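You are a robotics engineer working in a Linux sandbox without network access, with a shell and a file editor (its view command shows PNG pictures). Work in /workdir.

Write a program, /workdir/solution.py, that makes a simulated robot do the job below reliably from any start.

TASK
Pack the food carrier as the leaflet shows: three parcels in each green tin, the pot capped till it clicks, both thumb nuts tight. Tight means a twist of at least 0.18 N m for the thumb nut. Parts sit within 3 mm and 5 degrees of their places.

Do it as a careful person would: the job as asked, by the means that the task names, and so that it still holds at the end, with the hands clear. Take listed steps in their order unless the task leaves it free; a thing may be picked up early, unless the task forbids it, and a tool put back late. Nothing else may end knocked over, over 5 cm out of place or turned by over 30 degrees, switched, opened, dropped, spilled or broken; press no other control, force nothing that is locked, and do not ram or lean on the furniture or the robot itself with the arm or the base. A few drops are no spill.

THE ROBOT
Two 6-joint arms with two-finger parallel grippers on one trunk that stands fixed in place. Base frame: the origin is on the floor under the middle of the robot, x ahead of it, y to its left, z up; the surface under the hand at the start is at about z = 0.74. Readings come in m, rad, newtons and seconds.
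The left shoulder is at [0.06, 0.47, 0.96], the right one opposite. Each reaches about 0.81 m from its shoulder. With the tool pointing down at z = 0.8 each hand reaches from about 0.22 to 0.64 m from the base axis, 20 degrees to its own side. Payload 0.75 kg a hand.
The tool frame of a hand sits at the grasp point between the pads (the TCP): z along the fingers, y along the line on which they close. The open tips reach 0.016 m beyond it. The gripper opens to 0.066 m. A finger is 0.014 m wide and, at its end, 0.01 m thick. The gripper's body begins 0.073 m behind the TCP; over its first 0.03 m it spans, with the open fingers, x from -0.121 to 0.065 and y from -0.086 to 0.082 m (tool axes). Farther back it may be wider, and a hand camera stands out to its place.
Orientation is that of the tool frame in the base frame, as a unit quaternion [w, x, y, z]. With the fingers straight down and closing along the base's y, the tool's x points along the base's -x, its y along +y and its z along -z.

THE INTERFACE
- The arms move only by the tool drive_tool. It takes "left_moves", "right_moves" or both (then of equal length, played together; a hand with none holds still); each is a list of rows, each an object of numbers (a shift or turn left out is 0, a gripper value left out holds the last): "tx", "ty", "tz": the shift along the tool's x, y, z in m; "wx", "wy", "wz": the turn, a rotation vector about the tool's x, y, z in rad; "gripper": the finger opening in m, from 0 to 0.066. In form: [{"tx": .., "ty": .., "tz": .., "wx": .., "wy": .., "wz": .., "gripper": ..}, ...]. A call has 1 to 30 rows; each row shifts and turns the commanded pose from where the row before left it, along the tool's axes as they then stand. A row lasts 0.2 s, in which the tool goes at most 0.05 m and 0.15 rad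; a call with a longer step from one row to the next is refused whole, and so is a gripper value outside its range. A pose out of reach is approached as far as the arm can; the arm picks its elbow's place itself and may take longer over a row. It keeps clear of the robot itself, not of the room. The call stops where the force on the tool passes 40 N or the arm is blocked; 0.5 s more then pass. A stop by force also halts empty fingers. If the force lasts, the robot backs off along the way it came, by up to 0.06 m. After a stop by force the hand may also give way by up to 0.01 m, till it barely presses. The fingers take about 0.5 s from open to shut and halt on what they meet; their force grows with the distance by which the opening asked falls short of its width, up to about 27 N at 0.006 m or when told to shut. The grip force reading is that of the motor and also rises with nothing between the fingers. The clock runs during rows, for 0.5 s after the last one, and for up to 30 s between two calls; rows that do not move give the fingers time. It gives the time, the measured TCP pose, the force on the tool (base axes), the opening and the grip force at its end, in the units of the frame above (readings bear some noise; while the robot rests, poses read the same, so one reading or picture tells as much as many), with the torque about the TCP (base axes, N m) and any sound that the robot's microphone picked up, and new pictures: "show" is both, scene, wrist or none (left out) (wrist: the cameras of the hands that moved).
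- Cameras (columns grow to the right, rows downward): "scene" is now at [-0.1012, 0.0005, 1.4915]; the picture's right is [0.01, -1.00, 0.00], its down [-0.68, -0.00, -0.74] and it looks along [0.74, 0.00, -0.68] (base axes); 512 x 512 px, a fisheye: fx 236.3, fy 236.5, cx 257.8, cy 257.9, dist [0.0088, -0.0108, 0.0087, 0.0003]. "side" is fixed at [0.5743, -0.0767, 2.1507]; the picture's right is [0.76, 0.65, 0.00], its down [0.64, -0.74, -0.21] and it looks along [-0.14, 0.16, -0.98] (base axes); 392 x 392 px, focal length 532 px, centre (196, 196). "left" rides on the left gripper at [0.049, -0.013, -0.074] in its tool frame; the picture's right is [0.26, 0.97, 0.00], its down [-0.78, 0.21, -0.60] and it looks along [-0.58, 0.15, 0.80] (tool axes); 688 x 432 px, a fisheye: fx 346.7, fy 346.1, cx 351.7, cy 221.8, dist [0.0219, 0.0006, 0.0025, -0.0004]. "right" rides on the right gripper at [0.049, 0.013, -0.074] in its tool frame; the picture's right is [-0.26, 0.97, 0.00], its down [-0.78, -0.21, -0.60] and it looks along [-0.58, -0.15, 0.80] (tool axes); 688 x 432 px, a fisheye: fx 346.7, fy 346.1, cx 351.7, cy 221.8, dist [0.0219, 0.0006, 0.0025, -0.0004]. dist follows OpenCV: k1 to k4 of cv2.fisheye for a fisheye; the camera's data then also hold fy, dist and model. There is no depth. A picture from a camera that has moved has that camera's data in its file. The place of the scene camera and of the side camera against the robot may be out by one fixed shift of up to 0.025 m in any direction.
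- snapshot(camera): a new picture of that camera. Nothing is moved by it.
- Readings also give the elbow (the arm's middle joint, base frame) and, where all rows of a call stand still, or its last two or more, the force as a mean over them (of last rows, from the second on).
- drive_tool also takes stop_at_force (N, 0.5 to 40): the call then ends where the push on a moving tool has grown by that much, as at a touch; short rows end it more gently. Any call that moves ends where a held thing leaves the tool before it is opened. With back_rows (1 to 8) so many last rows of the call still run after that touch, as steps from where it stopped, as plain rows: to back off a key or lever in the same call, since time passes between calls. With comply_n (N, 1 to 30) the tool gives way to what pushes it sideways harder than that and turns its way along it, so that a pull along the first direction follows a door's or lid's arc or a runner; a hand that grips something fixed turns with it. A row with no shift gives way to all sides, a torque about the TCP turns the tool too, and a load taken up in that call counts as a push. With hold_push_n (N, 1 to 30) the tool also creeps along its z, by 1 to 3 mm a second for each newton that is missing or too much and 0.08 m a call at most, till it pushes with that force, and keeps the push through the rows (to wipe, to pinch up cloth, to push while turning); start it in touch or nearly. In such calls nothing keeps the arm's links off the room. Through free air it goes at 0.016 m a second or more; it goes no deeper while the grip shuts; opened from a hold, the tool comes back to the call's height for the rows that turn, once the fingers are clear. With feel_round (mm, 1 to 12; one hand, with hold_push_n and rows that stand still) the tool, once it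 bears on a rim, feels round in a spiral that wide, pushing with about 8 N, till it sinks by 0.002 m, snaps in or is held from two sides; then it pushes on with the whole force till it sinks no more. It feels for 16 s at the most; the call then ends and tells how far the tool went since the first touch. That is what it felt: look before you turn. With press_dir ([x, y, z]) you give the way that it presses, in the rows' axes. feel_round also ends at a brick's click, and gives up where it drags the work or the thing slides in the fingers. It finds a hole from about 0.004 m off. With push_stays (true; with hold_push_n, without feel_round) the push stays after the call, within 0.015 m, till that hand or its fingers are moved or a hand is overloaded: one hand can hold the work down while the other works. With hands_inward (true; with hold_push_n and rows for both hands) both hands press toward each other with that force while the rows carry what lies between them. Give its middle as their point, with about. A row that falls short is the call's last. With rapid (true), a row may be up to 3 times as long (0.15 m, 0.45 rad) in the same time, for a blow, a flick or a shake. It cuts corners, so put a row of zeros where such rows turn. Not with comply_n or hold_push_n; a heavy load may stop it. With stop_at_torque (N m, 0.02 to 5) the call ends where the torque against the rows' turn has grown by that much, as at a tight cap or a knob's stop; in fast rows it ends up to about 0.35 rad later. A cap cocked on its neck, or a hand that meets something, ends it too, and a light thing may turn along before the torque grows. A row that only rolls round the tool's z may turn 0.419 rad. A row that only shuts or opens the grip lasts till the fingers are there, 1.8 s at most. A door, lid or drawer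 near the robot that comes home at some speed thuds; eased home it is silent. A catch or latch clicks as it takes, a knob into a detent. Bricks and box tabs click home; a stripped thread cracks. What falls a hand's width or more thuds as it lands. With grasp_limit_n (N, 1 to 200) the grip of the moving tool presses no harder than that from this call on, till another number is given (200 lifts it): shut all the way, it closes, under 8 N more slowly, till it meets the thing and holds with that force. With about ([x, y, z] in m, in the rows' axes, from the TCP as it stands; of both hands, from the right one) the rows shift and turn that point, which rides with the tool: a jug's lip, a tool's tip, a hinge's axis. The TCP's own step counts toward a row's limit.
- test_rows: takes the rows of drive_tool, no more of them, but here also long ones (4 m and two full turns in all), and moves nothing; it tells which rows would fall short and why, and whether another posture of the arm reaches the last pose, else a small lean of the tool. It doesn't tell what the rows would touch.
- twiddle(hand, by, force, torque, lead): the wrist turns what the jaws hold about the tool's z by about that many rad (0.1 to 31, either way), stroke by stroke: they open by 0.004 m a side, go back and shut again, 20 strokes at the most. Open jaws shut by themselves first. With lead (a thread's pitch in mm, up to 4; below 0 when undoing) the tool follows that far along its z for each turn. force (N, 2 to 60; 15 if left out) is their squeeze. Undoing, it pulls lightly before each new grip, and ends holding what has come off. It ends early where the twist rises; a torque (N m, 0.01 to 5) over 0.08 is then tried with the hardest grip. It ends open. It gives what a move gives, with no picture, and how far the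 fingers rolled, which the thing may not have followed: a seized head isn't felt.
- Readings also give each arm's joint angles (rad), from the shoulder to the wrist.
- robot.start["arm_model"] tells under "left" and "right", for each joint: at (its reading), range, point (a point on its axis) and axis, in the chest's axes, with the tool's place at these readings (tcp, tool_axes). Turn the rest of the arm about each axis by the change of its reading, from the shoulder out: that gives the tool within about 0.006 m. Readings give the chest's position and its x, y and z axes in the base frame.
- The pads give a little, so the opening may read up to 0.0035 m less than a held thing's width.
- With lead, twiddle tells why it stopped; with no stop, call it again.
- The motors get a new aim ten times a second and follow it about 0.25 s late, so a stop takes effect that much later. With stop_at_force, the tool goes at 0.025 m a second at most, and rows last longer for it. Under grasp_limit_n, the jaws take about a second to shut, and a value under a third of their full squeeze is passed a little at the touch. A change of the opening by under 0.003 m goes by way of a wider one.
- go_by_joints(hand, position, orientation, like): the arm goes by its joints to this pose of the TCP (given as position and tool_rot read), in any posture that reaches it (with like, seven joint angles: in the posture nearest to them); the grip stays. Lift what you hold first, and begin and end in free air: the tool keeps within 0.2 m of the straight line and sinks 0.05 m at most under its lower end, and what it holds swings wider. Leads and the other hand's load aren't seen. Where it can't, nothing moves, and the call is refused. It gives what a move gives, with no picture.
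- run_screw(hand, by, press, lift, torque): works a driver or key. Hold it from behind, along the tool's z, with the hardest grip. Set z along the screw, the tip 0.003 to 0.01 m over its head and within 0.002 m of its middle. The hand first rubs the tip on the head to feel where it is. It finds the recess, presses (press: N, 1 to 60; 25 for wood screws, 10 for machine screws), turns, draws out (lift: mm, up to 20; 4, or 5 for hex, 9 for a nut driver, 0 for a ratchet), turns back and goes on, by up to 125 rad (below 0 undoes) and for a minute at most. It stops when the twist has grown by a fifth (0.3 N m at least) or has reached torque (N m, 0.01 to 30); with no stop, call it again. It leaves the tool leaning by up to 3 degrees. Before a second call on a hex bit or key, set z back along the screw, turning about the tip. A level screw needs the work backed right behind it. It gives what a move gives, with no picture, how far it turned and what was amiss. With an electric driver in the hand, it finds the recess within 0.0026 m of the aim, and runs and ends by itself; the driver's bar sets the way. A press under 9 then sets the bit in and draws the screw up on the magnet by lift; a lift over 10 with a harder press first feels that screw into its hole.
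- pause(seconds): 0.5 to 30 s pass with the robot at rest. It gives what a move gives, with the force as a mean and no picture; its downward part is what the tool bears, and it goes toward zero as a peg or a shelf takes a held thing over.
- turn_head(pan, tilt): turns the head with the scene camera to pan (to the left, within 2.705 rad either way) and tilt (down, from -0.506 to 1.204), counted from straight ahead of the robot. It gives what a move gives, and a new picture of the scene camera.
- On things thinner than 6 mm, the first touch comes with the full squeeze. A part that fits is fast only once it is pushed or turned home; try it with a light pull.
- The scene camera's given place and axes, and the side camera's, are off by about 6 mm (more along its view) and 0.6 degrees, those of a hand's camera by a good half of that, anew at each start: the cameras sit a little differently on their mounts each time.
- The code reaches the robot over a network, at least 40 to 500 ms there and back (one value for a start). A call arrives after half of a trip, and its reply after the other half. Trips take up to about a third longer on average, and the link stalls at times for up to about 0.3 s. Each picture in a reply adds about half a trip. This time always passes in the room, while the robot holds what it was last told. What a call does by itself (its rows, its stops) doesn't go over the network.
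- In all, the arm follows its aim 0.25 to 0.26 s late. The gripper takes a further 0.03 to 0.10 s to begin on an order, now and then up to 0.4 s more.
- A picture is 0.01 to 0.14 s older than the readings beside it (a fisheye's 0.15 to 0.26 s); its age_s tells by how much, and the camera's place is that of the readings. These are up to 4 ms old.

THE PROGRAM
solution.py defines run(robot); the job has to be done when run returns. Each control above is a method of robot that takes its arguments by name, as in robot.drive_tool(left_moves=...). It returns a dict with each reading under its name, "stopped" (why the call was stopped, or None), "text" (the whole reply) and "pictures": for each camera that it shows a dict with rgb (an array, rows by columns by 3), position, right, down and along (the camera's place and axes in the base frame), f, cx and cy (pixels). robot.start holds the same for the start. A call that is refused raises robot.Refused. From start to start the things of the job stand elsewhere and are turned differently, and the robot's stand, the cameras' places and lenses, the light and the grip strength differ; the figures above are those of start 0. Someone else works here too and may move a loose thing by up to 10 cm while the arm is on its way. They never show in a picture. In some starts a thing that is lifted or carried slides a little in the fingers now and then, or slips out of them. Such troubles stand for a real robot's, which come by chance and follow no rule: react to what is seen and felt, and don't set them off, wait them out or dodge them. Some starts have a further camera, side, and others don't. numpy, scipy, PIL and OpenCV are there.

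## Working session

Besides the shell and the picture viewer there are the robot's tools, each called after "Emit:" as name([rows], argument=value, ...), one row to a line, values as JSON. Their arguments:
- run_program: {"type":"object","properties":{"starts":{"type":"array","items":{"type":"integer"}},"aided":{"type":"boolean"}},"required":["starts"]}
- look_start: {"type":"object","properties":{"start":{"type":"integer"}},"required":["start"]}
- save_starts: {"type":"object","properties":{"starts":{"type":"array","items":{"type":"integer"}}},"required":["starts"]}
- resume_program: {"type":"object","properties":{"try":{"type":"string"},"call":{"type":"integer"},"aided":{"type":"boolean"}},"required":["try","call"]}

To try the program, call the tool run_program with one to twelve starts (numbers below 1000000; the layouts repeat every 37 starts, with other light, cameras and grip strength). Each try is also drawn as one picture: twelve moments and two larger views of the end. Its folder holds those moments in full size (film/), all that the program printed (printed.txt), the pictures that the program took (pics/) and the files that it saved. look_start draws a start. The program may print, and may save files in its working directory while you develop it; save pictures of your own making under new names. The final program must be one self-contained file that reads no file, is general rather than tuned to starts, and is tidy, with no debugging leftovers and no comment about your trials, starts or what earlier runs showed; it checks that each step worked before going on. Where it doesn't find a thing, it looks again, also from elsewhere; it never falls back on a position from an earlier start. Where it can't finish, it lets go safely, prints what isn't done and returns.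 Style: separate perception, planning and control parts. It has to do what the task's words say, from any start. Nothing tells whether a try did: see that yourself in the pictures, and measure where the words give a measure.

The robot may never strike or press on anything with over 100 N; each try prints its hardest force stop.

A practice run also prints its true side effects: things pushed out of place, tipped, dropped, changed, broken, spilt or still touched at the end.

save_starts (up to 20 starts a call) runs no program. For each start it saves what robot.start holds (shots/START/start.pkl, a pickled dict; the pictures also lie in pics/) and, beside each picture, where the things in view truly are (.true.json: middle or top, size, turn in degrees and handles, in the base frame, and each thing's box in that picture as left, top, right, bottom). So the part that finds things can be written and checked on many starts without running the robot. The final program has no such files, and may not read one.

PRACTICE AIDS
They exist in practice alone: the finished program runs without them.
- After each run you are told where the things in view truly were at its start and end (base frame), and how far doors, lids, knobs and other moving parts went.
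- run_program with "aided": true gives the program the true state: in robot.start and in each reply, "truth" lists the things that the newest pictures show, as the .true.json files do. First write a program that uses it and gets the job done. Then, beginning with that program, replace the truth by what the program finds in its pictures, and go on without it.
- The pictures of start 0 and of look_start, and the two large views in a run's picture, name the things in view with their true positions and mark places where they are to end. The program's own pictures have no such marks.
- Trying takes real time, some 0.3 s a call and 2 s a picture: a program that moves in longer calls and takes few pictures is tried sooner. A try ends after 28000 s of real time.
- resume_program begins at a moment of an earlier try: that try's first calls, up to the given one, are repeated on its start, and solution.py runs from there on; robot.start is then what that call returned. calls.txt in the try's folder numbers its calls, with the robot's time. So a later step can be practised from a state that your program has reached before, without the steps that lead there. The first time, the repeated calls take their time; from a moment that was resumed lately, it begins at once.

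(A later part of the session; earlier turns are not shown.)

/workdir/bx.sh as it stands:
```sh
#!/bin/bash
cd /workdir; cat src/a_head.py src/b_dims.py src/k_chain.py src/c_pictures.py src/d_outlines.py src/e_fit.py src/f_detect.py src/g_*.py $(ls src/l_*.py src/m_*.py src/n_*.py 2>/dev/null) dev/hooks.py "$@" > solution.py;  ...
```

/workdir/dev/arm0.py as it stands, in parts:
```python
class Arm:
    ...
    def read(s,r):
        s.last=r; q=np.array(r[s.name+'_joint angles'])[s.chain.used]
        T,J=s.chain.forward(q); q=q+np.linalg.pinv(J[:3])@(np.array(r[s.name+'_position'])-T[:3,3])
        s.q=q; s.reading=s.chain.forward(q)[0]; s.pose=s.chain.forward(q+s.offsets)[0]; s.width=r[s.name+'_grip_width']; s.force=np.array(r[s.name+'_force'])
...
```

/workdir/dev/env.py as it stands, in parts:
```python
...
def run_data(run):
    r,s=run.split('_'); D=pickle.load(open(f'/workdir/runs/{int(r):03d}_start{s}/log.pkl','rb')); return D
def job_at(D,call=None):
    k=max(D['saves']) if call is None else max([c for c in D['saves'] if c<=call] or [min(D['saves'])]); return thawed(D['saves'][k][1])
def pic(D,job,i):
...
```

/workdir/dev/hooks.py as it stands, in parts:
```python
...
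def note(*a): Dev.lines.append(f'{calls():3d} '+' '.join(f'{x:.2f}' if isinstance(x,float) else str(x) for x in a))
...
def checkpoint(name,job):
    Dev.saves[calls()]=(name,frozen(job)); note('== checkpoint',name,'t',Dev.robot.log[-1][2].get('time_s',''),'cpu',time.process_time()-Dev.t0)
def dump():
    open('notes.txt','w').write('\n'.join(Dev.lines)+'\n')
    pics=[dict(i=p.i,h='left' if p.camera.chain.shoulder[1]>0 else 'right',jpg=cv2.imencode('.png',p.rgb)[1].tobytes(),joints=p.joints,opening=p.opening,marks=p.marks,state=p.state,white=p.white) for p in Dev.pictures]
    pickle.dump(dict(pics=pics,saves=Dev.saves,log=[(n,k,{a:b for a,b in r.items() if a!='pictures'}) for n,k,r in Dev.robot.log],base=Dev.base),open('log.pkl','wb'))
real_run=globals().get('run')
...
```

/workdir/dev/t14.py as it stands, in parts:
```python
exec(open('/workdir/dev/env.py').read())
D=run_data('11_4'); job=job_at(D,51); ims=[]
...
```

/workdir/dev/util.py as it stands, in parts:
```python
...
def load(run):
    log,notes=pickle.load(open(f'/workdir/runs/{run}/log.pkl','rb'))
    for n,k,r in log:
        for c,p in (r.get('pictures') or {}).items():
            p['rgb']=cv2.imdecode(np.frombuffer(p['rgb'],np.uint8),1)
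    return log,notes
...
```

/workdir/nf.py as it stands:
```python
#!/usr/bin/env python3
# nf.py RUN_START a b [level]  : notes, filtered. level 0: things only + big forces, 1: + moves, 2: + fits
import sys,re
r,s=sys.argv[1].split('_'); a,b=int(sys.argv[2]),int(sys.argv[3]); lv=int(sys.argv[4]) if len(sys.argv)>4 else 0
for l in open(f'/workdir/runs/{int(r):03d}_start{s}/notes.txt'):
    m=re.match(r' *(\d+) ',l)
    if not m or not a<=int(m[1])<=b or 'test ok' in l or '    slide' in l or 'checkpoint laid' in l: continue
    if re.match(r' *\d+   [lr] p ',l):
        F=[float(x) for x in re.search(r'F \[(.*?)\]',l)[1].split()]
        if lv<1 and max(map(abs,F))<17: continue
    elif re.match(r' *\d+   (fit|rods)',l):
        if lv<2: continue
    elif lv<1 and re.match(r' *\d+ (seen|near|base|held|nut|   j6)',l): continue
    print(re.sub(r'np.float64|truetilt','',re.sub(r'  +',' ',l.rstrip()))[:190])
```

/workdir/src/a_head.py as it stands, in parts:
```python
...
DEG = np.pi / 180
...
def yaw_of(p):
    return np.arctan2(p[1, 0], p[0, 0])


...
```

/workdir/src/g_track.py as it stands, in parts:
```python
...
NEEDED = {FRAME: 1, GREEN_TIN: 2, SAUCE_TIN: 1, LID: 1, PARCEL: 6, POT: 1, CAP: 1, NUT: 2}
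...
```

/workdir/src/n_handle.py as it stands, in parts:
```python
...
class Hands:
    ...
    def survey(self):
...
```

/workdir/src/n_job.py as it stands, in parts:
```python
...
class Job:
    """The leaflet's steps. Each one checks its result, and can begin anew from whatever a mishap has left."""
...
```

```bash
cd /workdir && ./nf.py 26_115 630 910 0; ./nf.py 26_115 785 832 1
```

```text
633 frame frame [389.9 203.7 739.8] yaw 81.8 tilt 0.0 err [-4.1 0.7 -0.2] yaw -0.2  0
633 packed lid [389.9 203.7 861.3] yaw 81.8 tilt 0.1 err [-5.2 1.7 0.3] yaw -0.2  0 [ 0.5 -0.6 0.6 0.1 -0. -0. ]
633 == checkpoint step 13 t cpu 116.51
637 plan thumb nut right relay 7.53 tilt 20.00 grip [-3.1 0.8 22.2] goal [288. 72. 740.]
653 TROUBLE the thumb nut has slipped out of the fingers
660 found thumb nut [ 584.4 -106.9 740. ] yaw -31.0 tilt 0.0 err [-4.6 1.1 -0. ] yaw 82.0  0
662 plan thumb nut right relay 8.37 tilt 25.00 grip [-2.9 -2.9 22. ] goal [288. 72. 740.]
686 plan thumb nut left direct 3.85 tilt 0.00 grip [-1. -0.3 22. ] goal [378.1 126. 872.2]
704 TROUBLE the thumb nut did not go onto its rod
717 found thumb nut [310.9 73.2 740.1] yaw 1.4 tilt 0.0 err [-4.1 1.2 0.1] yaw 33.4  0
720 frame frame [389.4 204.6 739.6] yaw 82.1 tilt 0.0 err [-4.6 1.6 -0.4] yaw 0.1  0
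722 plan thumb nut left direct 4.07 tilt 0.00 grip [-0.3 -1. 22. ] goal [378.5 126.3 872.1]
787 == checkpoint step 14 t 1547.60 cpu 134.23
790 frame frame [387.6 202.9 739.6] yaw 82.0 tilt 0.0 err [-4.3 1.9 -0.4] yaw 0.0  0
790 == checkpoint step 15 t cpu 134.77
794 plan thumb nut right relay 4.21 tilt 10.00 grip [-0.3 1.1 22.4] goal [288. 72. 740.]
803 TROUBLE the thumb nut has slipped out of the fingers
825 found thumb nut [ 463.8 -329.5 740. ] yaw -5.4 tilt 0.0 err [-0.2 1.5 -4. ] yaw 67.6  90
827 plan thumb nut right relay 5.01 tilt 10.00 grip [-0.3 1.1 22.4] goal [372. -12. 744.]
830 TROUBLE the thumb nut is not where it was
871 r p [ 318.7 -28.9 1018.6] e [-1.3 1.1 -1.4 -0.3 0.2 -0.1] F [15.5 23.5 6.1] w 66.20
875 r p [ 440.3 -100.4 980.1] e [ 0.3 -0.4 0.1 0.3 0.5 0.1] F [18.2 17.6 3.6] w 66.20
785 l p [376.5 124. 888.1] e [-0.6 -0.6 0.2 0. -0.1 0. ] F [ 1.3 -0.9 -1.8] w 44.10
786 l p [374.3 125.2 930.3] e [-2.2 1.2 -2.8 0.1 0.5 -0.3] F [ 1.3 -1.5 -6.8] w 44.10
787 l p [375. 124.8 935. ] e [-1.7 0.9 1.9 -0. 0.4 0.2] F [ 1.4 -0.6 -5.5] w 44.10
787 == checkpoint step 14 t 1547.60 cpu 134.23
789 l p [400.9 209.3 952.1] e [-2. 2. 0.3 -0.2 0.4 -0.2] F [ 2. -0.9 4.6] w 66.00
790 frame frame [387.6 202.9 739.6] yaw 82.0 tilt 0.0 err [-4.3 1.9 -0.4] yaw 0.0  0
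790 == checkpoint step 15 t cpu 134.77
792 l p [ 329.4 498.3 1027.6] e [-0.6 -1.7 -2.4 -0.9 -0.1 -0.1] F [ 2.4 -0.4 4.9] w 66.00
794 plan thumb nut right relay 4.21 tilt 10.00 grip [-0.3 1.1 22.4] goal [288. 72. 740.]
796 r p [ 440.8 -334.8 821.1] e [-1.9 1.4 -1.3 0.1 0.5 0.1] F [1.7 1.4 5. ] w 65.80
797 seen thumb nut [ 442.1 -336.6 740. ] yaw 15.6 tilt 0.0 err [-4.9 1.4 -0. ] yaw -54.4  0
798 r p [ 442.4 -337.7 781.7] e [ 0.9 -2.1 -0.7 -0.3 -0. -0.2] F [0.7 0.8 5. ] w 42.20
799 near thumb nut [ 442.3 -336.5 740. ] yaw 15.9 tilt 0.0 err [-4.7 1.5 -0. ] yaw -54.1  0
800 r p [ 441. -335.9 781.7] e [-0.8 -0.4 -0.6 0.1 0.2 0.3] F [0. 0.1 3.1] w 42.20
801 r p [ 441.1 -336.5 762. ] e [-0.6 -0.9 -0.3 -0.3 0.1 -0.4] F [-7.4 -3.4 4.8] w 42.20
802 r p [ 443.4 -334.8 761.6] e [ 1.6 0.7 -0.7 0.1 -0.4 -0.1] F [-1.2 -0.9 4.1] w 25.30
803 r p [ 443.6 -334.7 799.3] e [ 1.8 0.8 2. 0.1 -0.1 0.1] F [ 1.8 0.3 -0.6] w 0.00 stopped in row 7 (right hand): the held thing left the tool; the commanded pose is now the measured one
803 TROUBLE the thumb nut has slipped out of the fingers
804 r p [ 443.6 -334.7 799.3] e [0. 0. 0. 0. 0. 0.] F [ 3.1 0.7 -1.1] w 0.00
805 r p [ 439.3 -336.8 840.3] e [-4.3 -2.1 -9.1 -0.5 1.1 -0.3] F [ 2. -0.3 -9.2] w 0.00
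809 r p [ 435.1 -346.3 951.7] e [-1.3 -1.3 -7.5 -0.4 1. 0.1] F [1.8 0.4 4.6] w 66.20
814 r p [ 449.3 -343.7 956.2] e [-0.6 0. -3. -0.1 0.1 -0.3] F [-4.5 -2.4 -0.5] w 66.20
819 r p [ 429.6 -331.8 972.4] e [-3.1 0.2 13.2 0.1 -0. 4.6] F [ 7.1 1.6 -1.2] w 66.20
820 r p [ 433. -332.2 961.7] e [ 0.2 -0.2 2.5 0.2 -0.3 0.3] F [1.1 1.2 5.4] w 66.20
824 r p [ 332. -299.5 1021.1] e [ 2. 0.5 1.1 -0. -0.1 -0.1] F [0.7 0.6 4.7] w 66.20
825 found thumb nut [ 463.8 -329.5 740. ] yaw -5.4 tilt 0.0 err [-0.2 1.5 -4. ] yaw 67.6  90
827 plan thumb nut right relay 5.01 tilt 10.00 grip [-0.3 1.1 22.4] goal [372. -12. 744.]
829 r p [ 461.4 -328.9 820.1] e [-2.3 -0.5 -2.2 0.1 0.3 -0. ] F [1. 1.2 5.4] w 66.20
830 TROUBLE the thumb nut is not where it was
831 r p [ 461.2 -329.1 819.8] e [-0.2 -0.2 -0.3 -0. 0.1 -0. ] F [1. 0.6 3.1] w 66.20
832 r p [ 460.9 -329. 868.9] e [-0.3 0.1 -0.9 -0.3 0.4 -0.2] F [ 0.7 -0.9 -7.3] w 66.20
```

```bash
cd /workdir && for f in runs/02[1-6]_*/notes.txt; do awk -v F=${f:5:14} '/slipped out/{s=$0; p=prev} /^ *[0-9]+   [lr] p /{if(/left the tool/) prev=$0} s&&/ found /{print F, substr(s,1,30), "|", substr(p,7,26), "|", $0; s=""}' $f; done | cut -c1-220; for r in 21 23 24 25 26; do echo -n "$r: "; ls -d runs/0${r}_* | sed 's/.*start//' | tr '\n' ' '; echo; done
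```

```text
024_start15/no 650 TROUBLE the pot has slippe | r p [360.5 -12.8 795.9] e  | 657 found pot [360.2 -51.9 744. ] yaw -0.2 tilt 0.0 err [ 3.2 -2.9 -0. ] yaw -16.2 truetilt 0
024_start9/not 137 TROUBLE the parcel has sli | l p [ 296.3 -112.1  794.3] | 147 found parcel [ 288.2 -108.9  744.2] yaw 91.7 tilt 0.0 err [ 4.2 -0.9 -0.3] yaw -0.3 truetilt 0
025_start23/no 231 TROUBLE the parcel has sli | l p [352.4  18.2 803.3] e  | 238 found parcel [341.4  21.5 744.2] yaw 55.9 tilt 0.0 err [-4.6 -1.5 -0.3] yaw -0.1 truetilt 0
026_start112/n  65 TROUBLE the green tin has  | l p [338.7 493.3 929.7] e  |  72 found green tin [320.6 504.9 740.2] yaw 78.7 tilt 0.1 err [ 0.6 -1.1  0.2] yaw -0.3 truetilt 0
026_start112/n 180 TROUBLE the parcel has sli | l p [227.3  74.6 799.9] e  | 187 found parcel [220.6  80.2 744.1] yaw 95.9 tilt 0.0 err [-2.4 -0.8 -0.4] yaw -0.1 truetilt 0
026_start115/n 135 TROUBLE the parcel has sli | l p [454.5 -21.8 789.5] e  | 142 found parcel [466.3 -21.1 743.7] yaw 91.2 tilt 0.1 err [-3.7  0.9 -0.8] yaw 0.2 truetilt 0
026_start115/n 653 TROUBLE the thumb nut has  | r p [535.2 -85.1 801.4] e  | 660 found thumb nut [ 584.4 -106.9  740. ] yaw -31.0 tilt 0.0 err [-4.6  1.1 -0. ] yaw 82.0 truetilt 0
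026_start115/n 803 TROUBLE the thumb nut has  | r p [ 443.6 -334.7  799.3] | 825 found thumb nut [ 463.8 -329.5  740. ] yaw -5.4 tilt 0.0 err [-0.2  1.5 -4. ] yaw 67.6 truetilt 90
026_start122/n 599 TROUBLE the pot has slippe | r p [ 354.6 -244.9  801.8] | 606 found pot [ 349.  -247.6  739.9] yaw -1.5 tilt 0.0 err [ 2.  -6.6 -0.1] yaw -1.5 truetilt 0
21: 0 
23: 10 16 2 5 7 9 
24: 10 15 33 9 
25: 11 13 2 23 28 6 
26: 111 112 114 115 116 118 119 122 123 139 
```

```bash
cd /workdir && ./nf.py 26_115 692 705 2; ./nf.py 26_119 660 672 2; ./nf.py 26_139 364 372 1;  ./nf.py 26_139 712 732 2
```

```text
692 l p [286.6 71.3 761.9] e [-1.2 1.2 -0.2 0.3 0.2 -0.2] F [-3.8 6.4 4.7] w 42.10
693 l p [286.8 71.3 761.4] e [-1. 1.2 -0.7 0.4 0.2 -0.1] F [-5.6 7.6 2.6] w 25.40
694 l p [288.1 70.9 796.2] e [ 0.2 0.8 -0.9 0.4 0.3 -0.2] F [ 0. -1.3 -8.7] w 25.40
695 fit thumb nut [-1.1 0.3 0.1 0.2 -0. -0.1] support 0.78 0.87
695 fit thumb nut [-1.1 0.4 0.2 0.3 -0.1 -1.6] support 0.85 0.94
695 fit thumb nut [-1. 0.5 0.4 1. -0.1 -1.7] support 0.78 0.85
695 fit thumb nut [-1.1 0.5 0.5 0.8 -0.4 0.3] support 0.80 0.91
695 held thumb nut [288.2 71. 775. ] yaw 59.8 tilt 0.2 err [-4.8 1. 0. ] yaw 82.8  1
697 l p [378.3 125.8 932.1] e [ 0.3 -0.2 -2.3 -0.3 0.5 0.2] F [ 1.4 -1.5 4.4] w 25.40
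698 fit thumb nut [-0.1 -0. -0.3 -0. 0.1 -0. ] support 0.85 0.86
698 fit thumb nut [-0.1 -0.1 -0.6 -0.1 0.3 -0.3] support 0.87 0.88
698 fit thumb nut [-0.2 -0.2 -0.7 -0.4 0.7 0.6] support 0.87 0.88
698 fit thumb nut [-0.1 -0.3 -0.8 -0.8 0.7 -3.2] support 0.85 0.86
698 held thumb nut [378.1 125.7 910.6] yaw 37.0 tilt 0.7 err [-4.8 0.8 -0.4] yaw 82.0  1
698 fit lid [ 0.2 -0. -0. -0. -0. -0. ] support 0.36 1.00
698 base frame [389.5 204.3 739.7] yaw 81.9 tilt 0.0 err [-4.5 1.3 -0.3] yaw -0.1  0
699 l p [378.8 127.3 930.3] e [ 0.5 1.3 -1.4 0.1 0.2 0.2] F [ 11. -10.9 -0.9] w 25.40
700 fit thumb nut [-0. -0.1 -0.2 -0.1 0.1 0. ] support 0.83 0.86
700 fit thumb nut [-0.1 -0.2 -0.4 -0.2 0.1 -0.5] support 0.87 0.90
700 fit thumb nut [-0.1 -0.2 -0.5 -0.5 0.6 1.3] support 0.83 0.86
700 fit thumb nut [-0.3 -0. -0.6 -1.8 0. 3.5] support 0.85 0.85
700 held thumb nut [378.7 127.2 908.6] yaw 37.0 tilt 0.4 err [-5.2 1.2 -0.4] yaw 83.0  1
700 fit lid [-0. 0.2 -0. -0. -0. -0. ] support 0.37 1.00
700 base frame [389.5 204.4 739.6] yaw 81.9 tilt 0.0 err [-4.5 1.4 -0.4] yaw -0.1  0
701 l p [377.7 126.5 905. ] e [-0.6 0.3 0.1 0.2 0.2 -0.1] F [ 3.1 -3.5 2.5] w 25.00
702 l p [378.1 125.8 907.3] e [-0.2 -0.4 2.4 -0. -0.2 -0.1] F [-0.9 2.1 2.8] w 25.00
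703 l p [379.6 126. 896.2] e [ 1.4 -0.2 3.8 -0.2 -0.1 -0.1] F [-0.1 -1.7 11.7] w 24.20
704 fit thumb nut [-0.6 -0.6 0.9 -0.6 0.1 -0. ] support 0.78 0.81
704 fit thumb nut [-1.3 -2.1 -0.3 -0. 0.1 0. ] support 0.58 0.59
704 fit thumb nut [-1.6 -1.7 -0.2 -4.6 -5.1 1.3] support 0.63 0.66
704 fit thumb nut [-0.3 -0.4 0.7 -6.2 4. -0.6] support 0.77 0.81
704 held thumb nut [378.7 124.4 875.7] yaw 36.0 tilt 7.5 err [-4.8 0.3 -0.3] yaw -88.0  7
704 TROUBLE the thumb nut did not go onto its rod
705 l p [378.5 126.3 892.4] e [ 0.3 0.1 0. -0.1 0.1 -0.2] F [ 0.2 -1.7 7.6] w 24.20
660 l p [359.2 22.6 763.6] e [-1.7 1.1 -2.2 0.6 0.4 -0.3] F [-7.2 10.9 3.6] w 24.40
661 l p [360.2 21.4 798.2] e [-0.7 -0.1 -2.6 0.3 0.1 -0.1] F [ 1. -1. -9.1] w 24.40
662 fit thumb nut [-1.3 1. -0.3 0. 0.1 -0.1] support 0.65 0.97
662 fit thumb nut [-1.5 0.9 -0.8 -0. 0.1 -0.6] support 0.65 0.97
662 fit thumb nut [-1.5 0.8 -1. -0.4 1.5 -1.2] support 0.65 0.97
662 fit thumb nut [-1.6 0.8 -1.1 -0.6 1.8 0.6] support 0.62 0.93
662 held thumb nut [361.4 21.9 778.1] yaw -54.3 tilt 0.4 err [ 6.4 -2.1 -0.9] yaw 53.7  0
664 l p [409.3 235.3 961.8] e [ 1.8 -45.8 28.4 -0.5 0.2 -33.9] F [13.4 -8.4 0.7] w 24.40
665 l p [406.8 280.2 934.6] e [-0.7 -0.8 1.2 -0.6 0.1 0.2] F [ 1.4 -1.5 3.7] w 24.40
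666 fit thumb nut [ 0.3 0.1 -0.2 0.1 0.2 0. ] support 0.77 0.87
666 fit thumb nut [ 0.4 0.4 -0.7 0.2 0.2 -0.8] support 0.77 0.85
666 fit thumb nut [ 0.6 0.4 -1. 1.3 1.6 0.7] support 0.78 0.85
666 fit thumb nut [-0.1 0.2 0.1 1.2 1.1 -9.7] support 0.78 0.85
666 held thumb nut [406. 279.5 914.2] yaw 129.9 tilt 0.6 err [ 9. -0.4 -0.8] yaw 53.9  1
666 fit lid [ 0.5 -0.2 0. -0. 0. -0. ] support 0.44 1.00
666 base frame [399.6 201.4 739.7] yaw 84.8 tilt 0.0 err [ 7.7 -2.6 -0.3] yaw -0.2  0
667 l p [407.5 281.3 930.4] e [-0.2 0.7 -0.2 -0.1 0.3 0.1] F [ 2.1 -0.9 4.4] w 24.40
668 fit thumb nut [ 0.1 0.1 -0.2 0.1 0.2 0. ] support 0.80 0.89
668 fit thumb nut [ 0.2 0.2 -0.5 0.2 0.2 0.4] support 0.78 0.87
668 fit thumb nut [ 0.3 0.3 -0.7 1.3 1.4 -0. ] support 0.78 0.89
668 fit thumb nut [ 0.3 0.4 -0.9 2.2 2. 1.1] support 0.77 0.87
668 held thumb nut [406.7 280.8 909.9] yaw 129.9 tilt 0.5 err [ 8.7 -0.2 -1.1] yaw 53.9  0
668 fit lid [-0.1 0.2 -0. 0. 0. 0. ] support 0.44 1.00
668 base frame [399.6 201.6 739.7] yaw 84.8 tilt 0.0 err [ 7.6 -2.4 -0.3] yaw -0.2  0
669 l p [407.3 280.6 904.4] e [-0.1 -0.2 0.6 -0. -0.2 -0. ] F [ 1.5 -0.9 4.8] w 24.40
670 l p [407.7 279.8 897. ] e [ 0.3 -1. 5.7 -0. -0.2 -0.2] F [-1. 0.6 15.5] w 24.20
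671 fit thumb nut [ 0. 0.1 0.3 0.3 -0.2 0. ] support 0.78 0.84
671 fit thumb nut [-0.1 -0.1 0.7 0.3 -0.2 0.3] support 0.77 0.82
671 fit thumb nut [-0.1 -0.1 0.5 1. -1.6 0.1] support 0.75 0.80
671 fit thumb nut [-0.3 -0.3 0.8 4.6 -2.1 -1.6] support 0.77 0.84
671 held thumb nut [407.2 279.5 876.8] yaw 129.6 tilt 0.5 err [ 9.1 -0.6 -1.2] yaw 53.6  2
671 TROUBLE the thumb nut did not go onto its rod
672 l p [408.5 281.6 895.4] e [ 1.1 0.8 4.1 0.2 -0.2 -0.1] F [0.4 0.9 8.2] w 24.40
364 r p [ 649.4 -311.2 778.1] e [-4.3 -3.3 -5.5 -0.5 1. 0.1] F [-12.8 -3. 4. ] w 42.30
365 r p [ 655.8 -306.4 785.9] e [ 2.1 1.5 2.3 0.2 -0.6 -0.1] F [-12.7 -4.6 2.9] w 42.30
366 r p [ 650.9 -308.9 780.8] e [-2.8 -0.9 -2.9 -0.2 0.7 -0.1] F [-13.8 -3.9 3.2] w 42.30
367 r p [ 658.3 -306.7 787.7] e [ 4.6 1.3 4.1 0.5 -0.9 0.1] F [3.2 1.1 3.1] w 42.30
368 r p [ 649.3 -308.8 757.9] e [-4.5 -0.9 -4.7 -0.5 0.7 0.1] F [-9.2 -2.4 2.8] w 42.30
369 r p [ 658.7 -307.4 770.3] e [ 5. 0.6 7.7 0.5 -0.9 -0.3] F [-3.4 -0.4 4.5] w 42.30
370 r p [ 649.3 -309.7 756.6] e [-4.4 -1.7 -6.1 -0.3 0.7 0.3] F [4.9 1.2 2.1] w 42.30
371 r p [ 657.7 -305.2 767.6] e [ 4. 2.7 5. 0.2 -0.6 -0.1] F [-8.5 -2.2 4.1] w 42.30
371 TROUBLE something is in the way of the right hand
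372 r p [ 657.8 -305.1 767.5] e [ 4.1 2.8 4.9 0.2 -0.6 -0. ] F [-0.8 -0.7 3.5] w 42.30
713 l p [ 329. 500.1 1028.8] e [-1. 0.1 -1.2 -0.9 -0.1 -0.2] F [ 0.8 -0.5 4.7] w 66.20
715 plan thumb nut right relay 8.66 tilt 0.00 grip [ 0.7 -0.7 22. ] goal [240. 0. 740.]
717 r p [ 301.7 -403.7 822.7] e [ 1.4 2.1 0.7 0.4 -0. 0.1] F [1.1 0.9 5.3] w 66.10
718 fit thumb nut [-0.7 0.5 0. -0. -0. -1. ] support 0.93 0.93
718 seen thumb nut [ 299. -404.5 740. ] yaw -14.1 tilt 0.0 err [-1. -4.5 0. ] yaw -80.1  0
719 r p [ 299.4 -405. 783.5] e [-0.1 0.3 1.5 -0. 0.2 -0.1] F [1. 0. 5.5] w 42.90
720 fit thumb nut [0. 0. 0. 0. 0. 0.] support 0.00 0.00
720 TROUBLE the thumb nut is not where it was
721 r p [ 299.2 -405. 783.3] e [-0.3 0.4 1.3 -0. 0.2 -0.1] F [0. 0.6 5.3] w 42.90
722 r p [ 299.3 -403.5 834.3] e [ 0. 1.5 1. -0.4 -0.3 -0.1] F [ 0.7 -0.6 -8.5] w 42.90
726 r p [ 293.5 -413.5 950.5] e [-1.1 -0. -0.6 -0.1 -0.3 -0.2] F [ 0.7 -0.2 4. ] w 65.80
727 fit thumb nut [-0.2 0.2 0. -0. -0.1 0.2] support 1.00 1.00
727 found thumb nut [ 358.8 -436.8 740. ] yaw -1.0 tilt 0.1 err [ 0.8 -4.8 0. ] yaw -60.0  0
729 plan thumb nut right relay 8.18 tilt 0.00 grip [ 0.5 0.9 22. ] goal [240. 0. 740.]
731 r p [ 359.1 -433.7 822.1] e [-0.2 2.2 0. 0.4 0.2 0.3] F [1.1 1.5 4.9] w 65.80
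732 fit thumb nut [-1. 0.9 0.1 0. -0. 0.3] support 0.85 0.85
732 seen thumb nut [ 357.8 -435.8 740.1] yaw -0.7 tilt 0.1 err [-0.2 -3.8 0.1] yaw -59.7  0
```

```bash
cd /workdir && python3 - <<'E'
def sub(f,a,b):
    s=open(f).read(); assert s.count(a)==1,(f,a,s.count(a)); open(f,'w').write(s.replace(a,b))
sub('dev/hooks.py',"    pickle.dump(dict(pics=pics,saves","    for k in range(0,len(pics),60): pickle.dump(pics[k:k+60],open(f'pics{k//60}.pkl','wb'))\n    pickle.dump(dict(pics=[],saves")
sub('dev/env.py',"_start{s}/log.pkl','rb')); return D","_start{s}/log.pkl','rb'))\n    for f in sorted(glob.glob(f'/workdir/runs/{int(r):03d}_start{s}/pics[0-9].pkl')): D['pics']+=pickle.load(open(f,'rb'))\n    return D")
E
cat pv.py; cat rs.py; ls dev; cat > dev/survey_only.py <<'E'

def body(robot):
    job=Job(robot); checkpoint('begin',job)
    job.hands.survey(); checkpoint('surveyed',job)
    sc=job.scene; note('ground',sc.ground.scores,sc.ground.tray[:2,3]*1e3,yaw_of(sc.ground.tray)/DEG,sc.ground.leaflet[:2,3]*1e3)
    print({k.name:n-sum(t.kind is k for t in sc.loose) for k,n in NEEDED.items() if n!=sum(t.kind is k for t in sc.loose)})
E
./bx.sh dev/survey_only.py
```

```text
#!/usr/bin/env python3
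# pv.py cols scale [crop=x0,y0,x1,y1] [raw] run:i,i,i ...
import sys,pickle,cv2,numpy as np,os,glob
cols,sc=int(sys.argv[1]),float(sys.argv[2]); crop=None; raw=False; ims=[]
if os.path.exists('v/a.png'): os.remove('v/a.png')
for a in sys.argv[3:]:
    if a.startswith('crop='): crop=[int(x) for x in a[5:].split(',')]; continue
    if a=='raw': raw=True; continue
    run,idx=a.split(':'); r,s=run.split('_'); D=pickle.load(open(glob.glob(f'runs/{int(r):03d}_start{s}')[0]+'/log.pkl','rb'))
    for i in idx.split(','):
        p=min(D['pics'],key=lambda p:abs(p['i']-int(i)))
        im=cv2.imdecode(np.frombuffer(p['jpg'],np.uint8),1); im=np.clip(im/p['white']*125,0,255).astype(np.uint8)[...,::-1]
        x0,y0,x1,y1=crop or (0,0,688,432); im=cv2.resize(np.ascontiguousarray(im[y0:y1,x0:x1]),None,fx=sc,fy=sc,interpolation=cv2.INTER_CUBIC if sc>1 else cv2.INTER_AREA)
        for uv,ok,vis in ([] if raw else p['marks']):
            for u,o,v in zip(uv,ok,vis):
                if np.abs(u).max()<3000: cv2.circle(im,tuple(int(z) for z in (u-(x0,y0)+.5)*sc*4-2),5,(0,255,0) if o else (0,0,255) if v else (255,120,0),-1,shift=2)
        cv2.putText(im,f"{run}:{p['i']}",(4,14),0,.5,(255,0,255)); ims.append(im)
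H=max(i.shape[0] for i in ims);W=max(i.shape[1] for i in ims); ims=[np.pad(i,((0,H-i.shape[0]),(0,W-i.shape[1]),(0,0))) for i in ims]
while len(ims)%cols: ims.append(ims[0]*0)
cv2.imwrite('v/a.png',np.vstack([np.hstack(ims[i:i+cols]) for i in range(0,len(ims),cols)]))
#!/usr/bin/env python3
# rs.py run:call [body file] : builds solution.py to resume from that checkpoint
import sys,pickle,base64,zlib,subprocess
run,call=sys.argv[1].split(':'); r,s=run.split('_'); D=pickle.load(open(f'/workdir/runs/{int(r):03d}_start{s}/log.pkl','rb'))
if call not in map(str,D['saves']): print({k:v[0] for k,v in D['saves'].items()}); sys.exit()
blob=base64.b64encode(zlib.compress(D['saves'][int(call)][1])).decode()
body=open(sys.argv[2]).read() if len(sys.argv)>2 else 'def resumed(job): job.work()\n'
open('/tmp/res.py','w').write(f"\nDev.base={call}\ndef body(robot): resumed(thawed(zlib.decompress(base64.b64decode('{blob}'))))\n"+body)
subprocess.run(['/workdir/bx.sh','/tmp/res.py']); print(D['saves'][int(call)][0])
a3.py
arm0.py
arm1.py
ba.py
base.py
box.py
data.py
dims.py
drift.py
e1.py
e2.py
e3.py
e4.py
env.py
errs.pkl
fing.py
fing2.py
finger.npy
finger2.npy
fitkin.py
held.py
hooks.py
kin.py
lay.py
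layouts.py
log.py
misfits.py
model0.py
pl1.py
pl2.py
pl3.py
ref_009_start0.pkl
ref_009_start10.pkl
ref_009_start13.pkl
ref_009_start16.pkl
ref_009_start17.pkl
ref_009_start19.pkl
ref_009_start2.pkl
ref_009_start4.pkl
ref_009_start5.pkl
ref_009_start7.pkl
ref_009_start9.pkl
resurvey.py
review.py
rodmap.py
rodtip.py
sfm.py
shape.py
sv_009_start0.pkl
sv_009_start10.pkl
sv_009_start13.pkl
sv_009_start16.pkl
sv_009_start17.pkl
sv_009_start19.pkl
sv_009_start2.pkl
sv_009_start4.pkl
sv_009_start5.pkl
sv_009_start7.pkl
sv_009_start9.pkl
t1.py
t10.py
t11.py
t12.py
t13.py
t14.py
t15.py
t16.py
t2.py
t3.py
t4.py
t5.py
t6.py
t7.py
t8.py
t9.py
tl.py
util.py
x1.py
x2.py
x3.py
x4.py
x5.py
x6.py
x7.py
```

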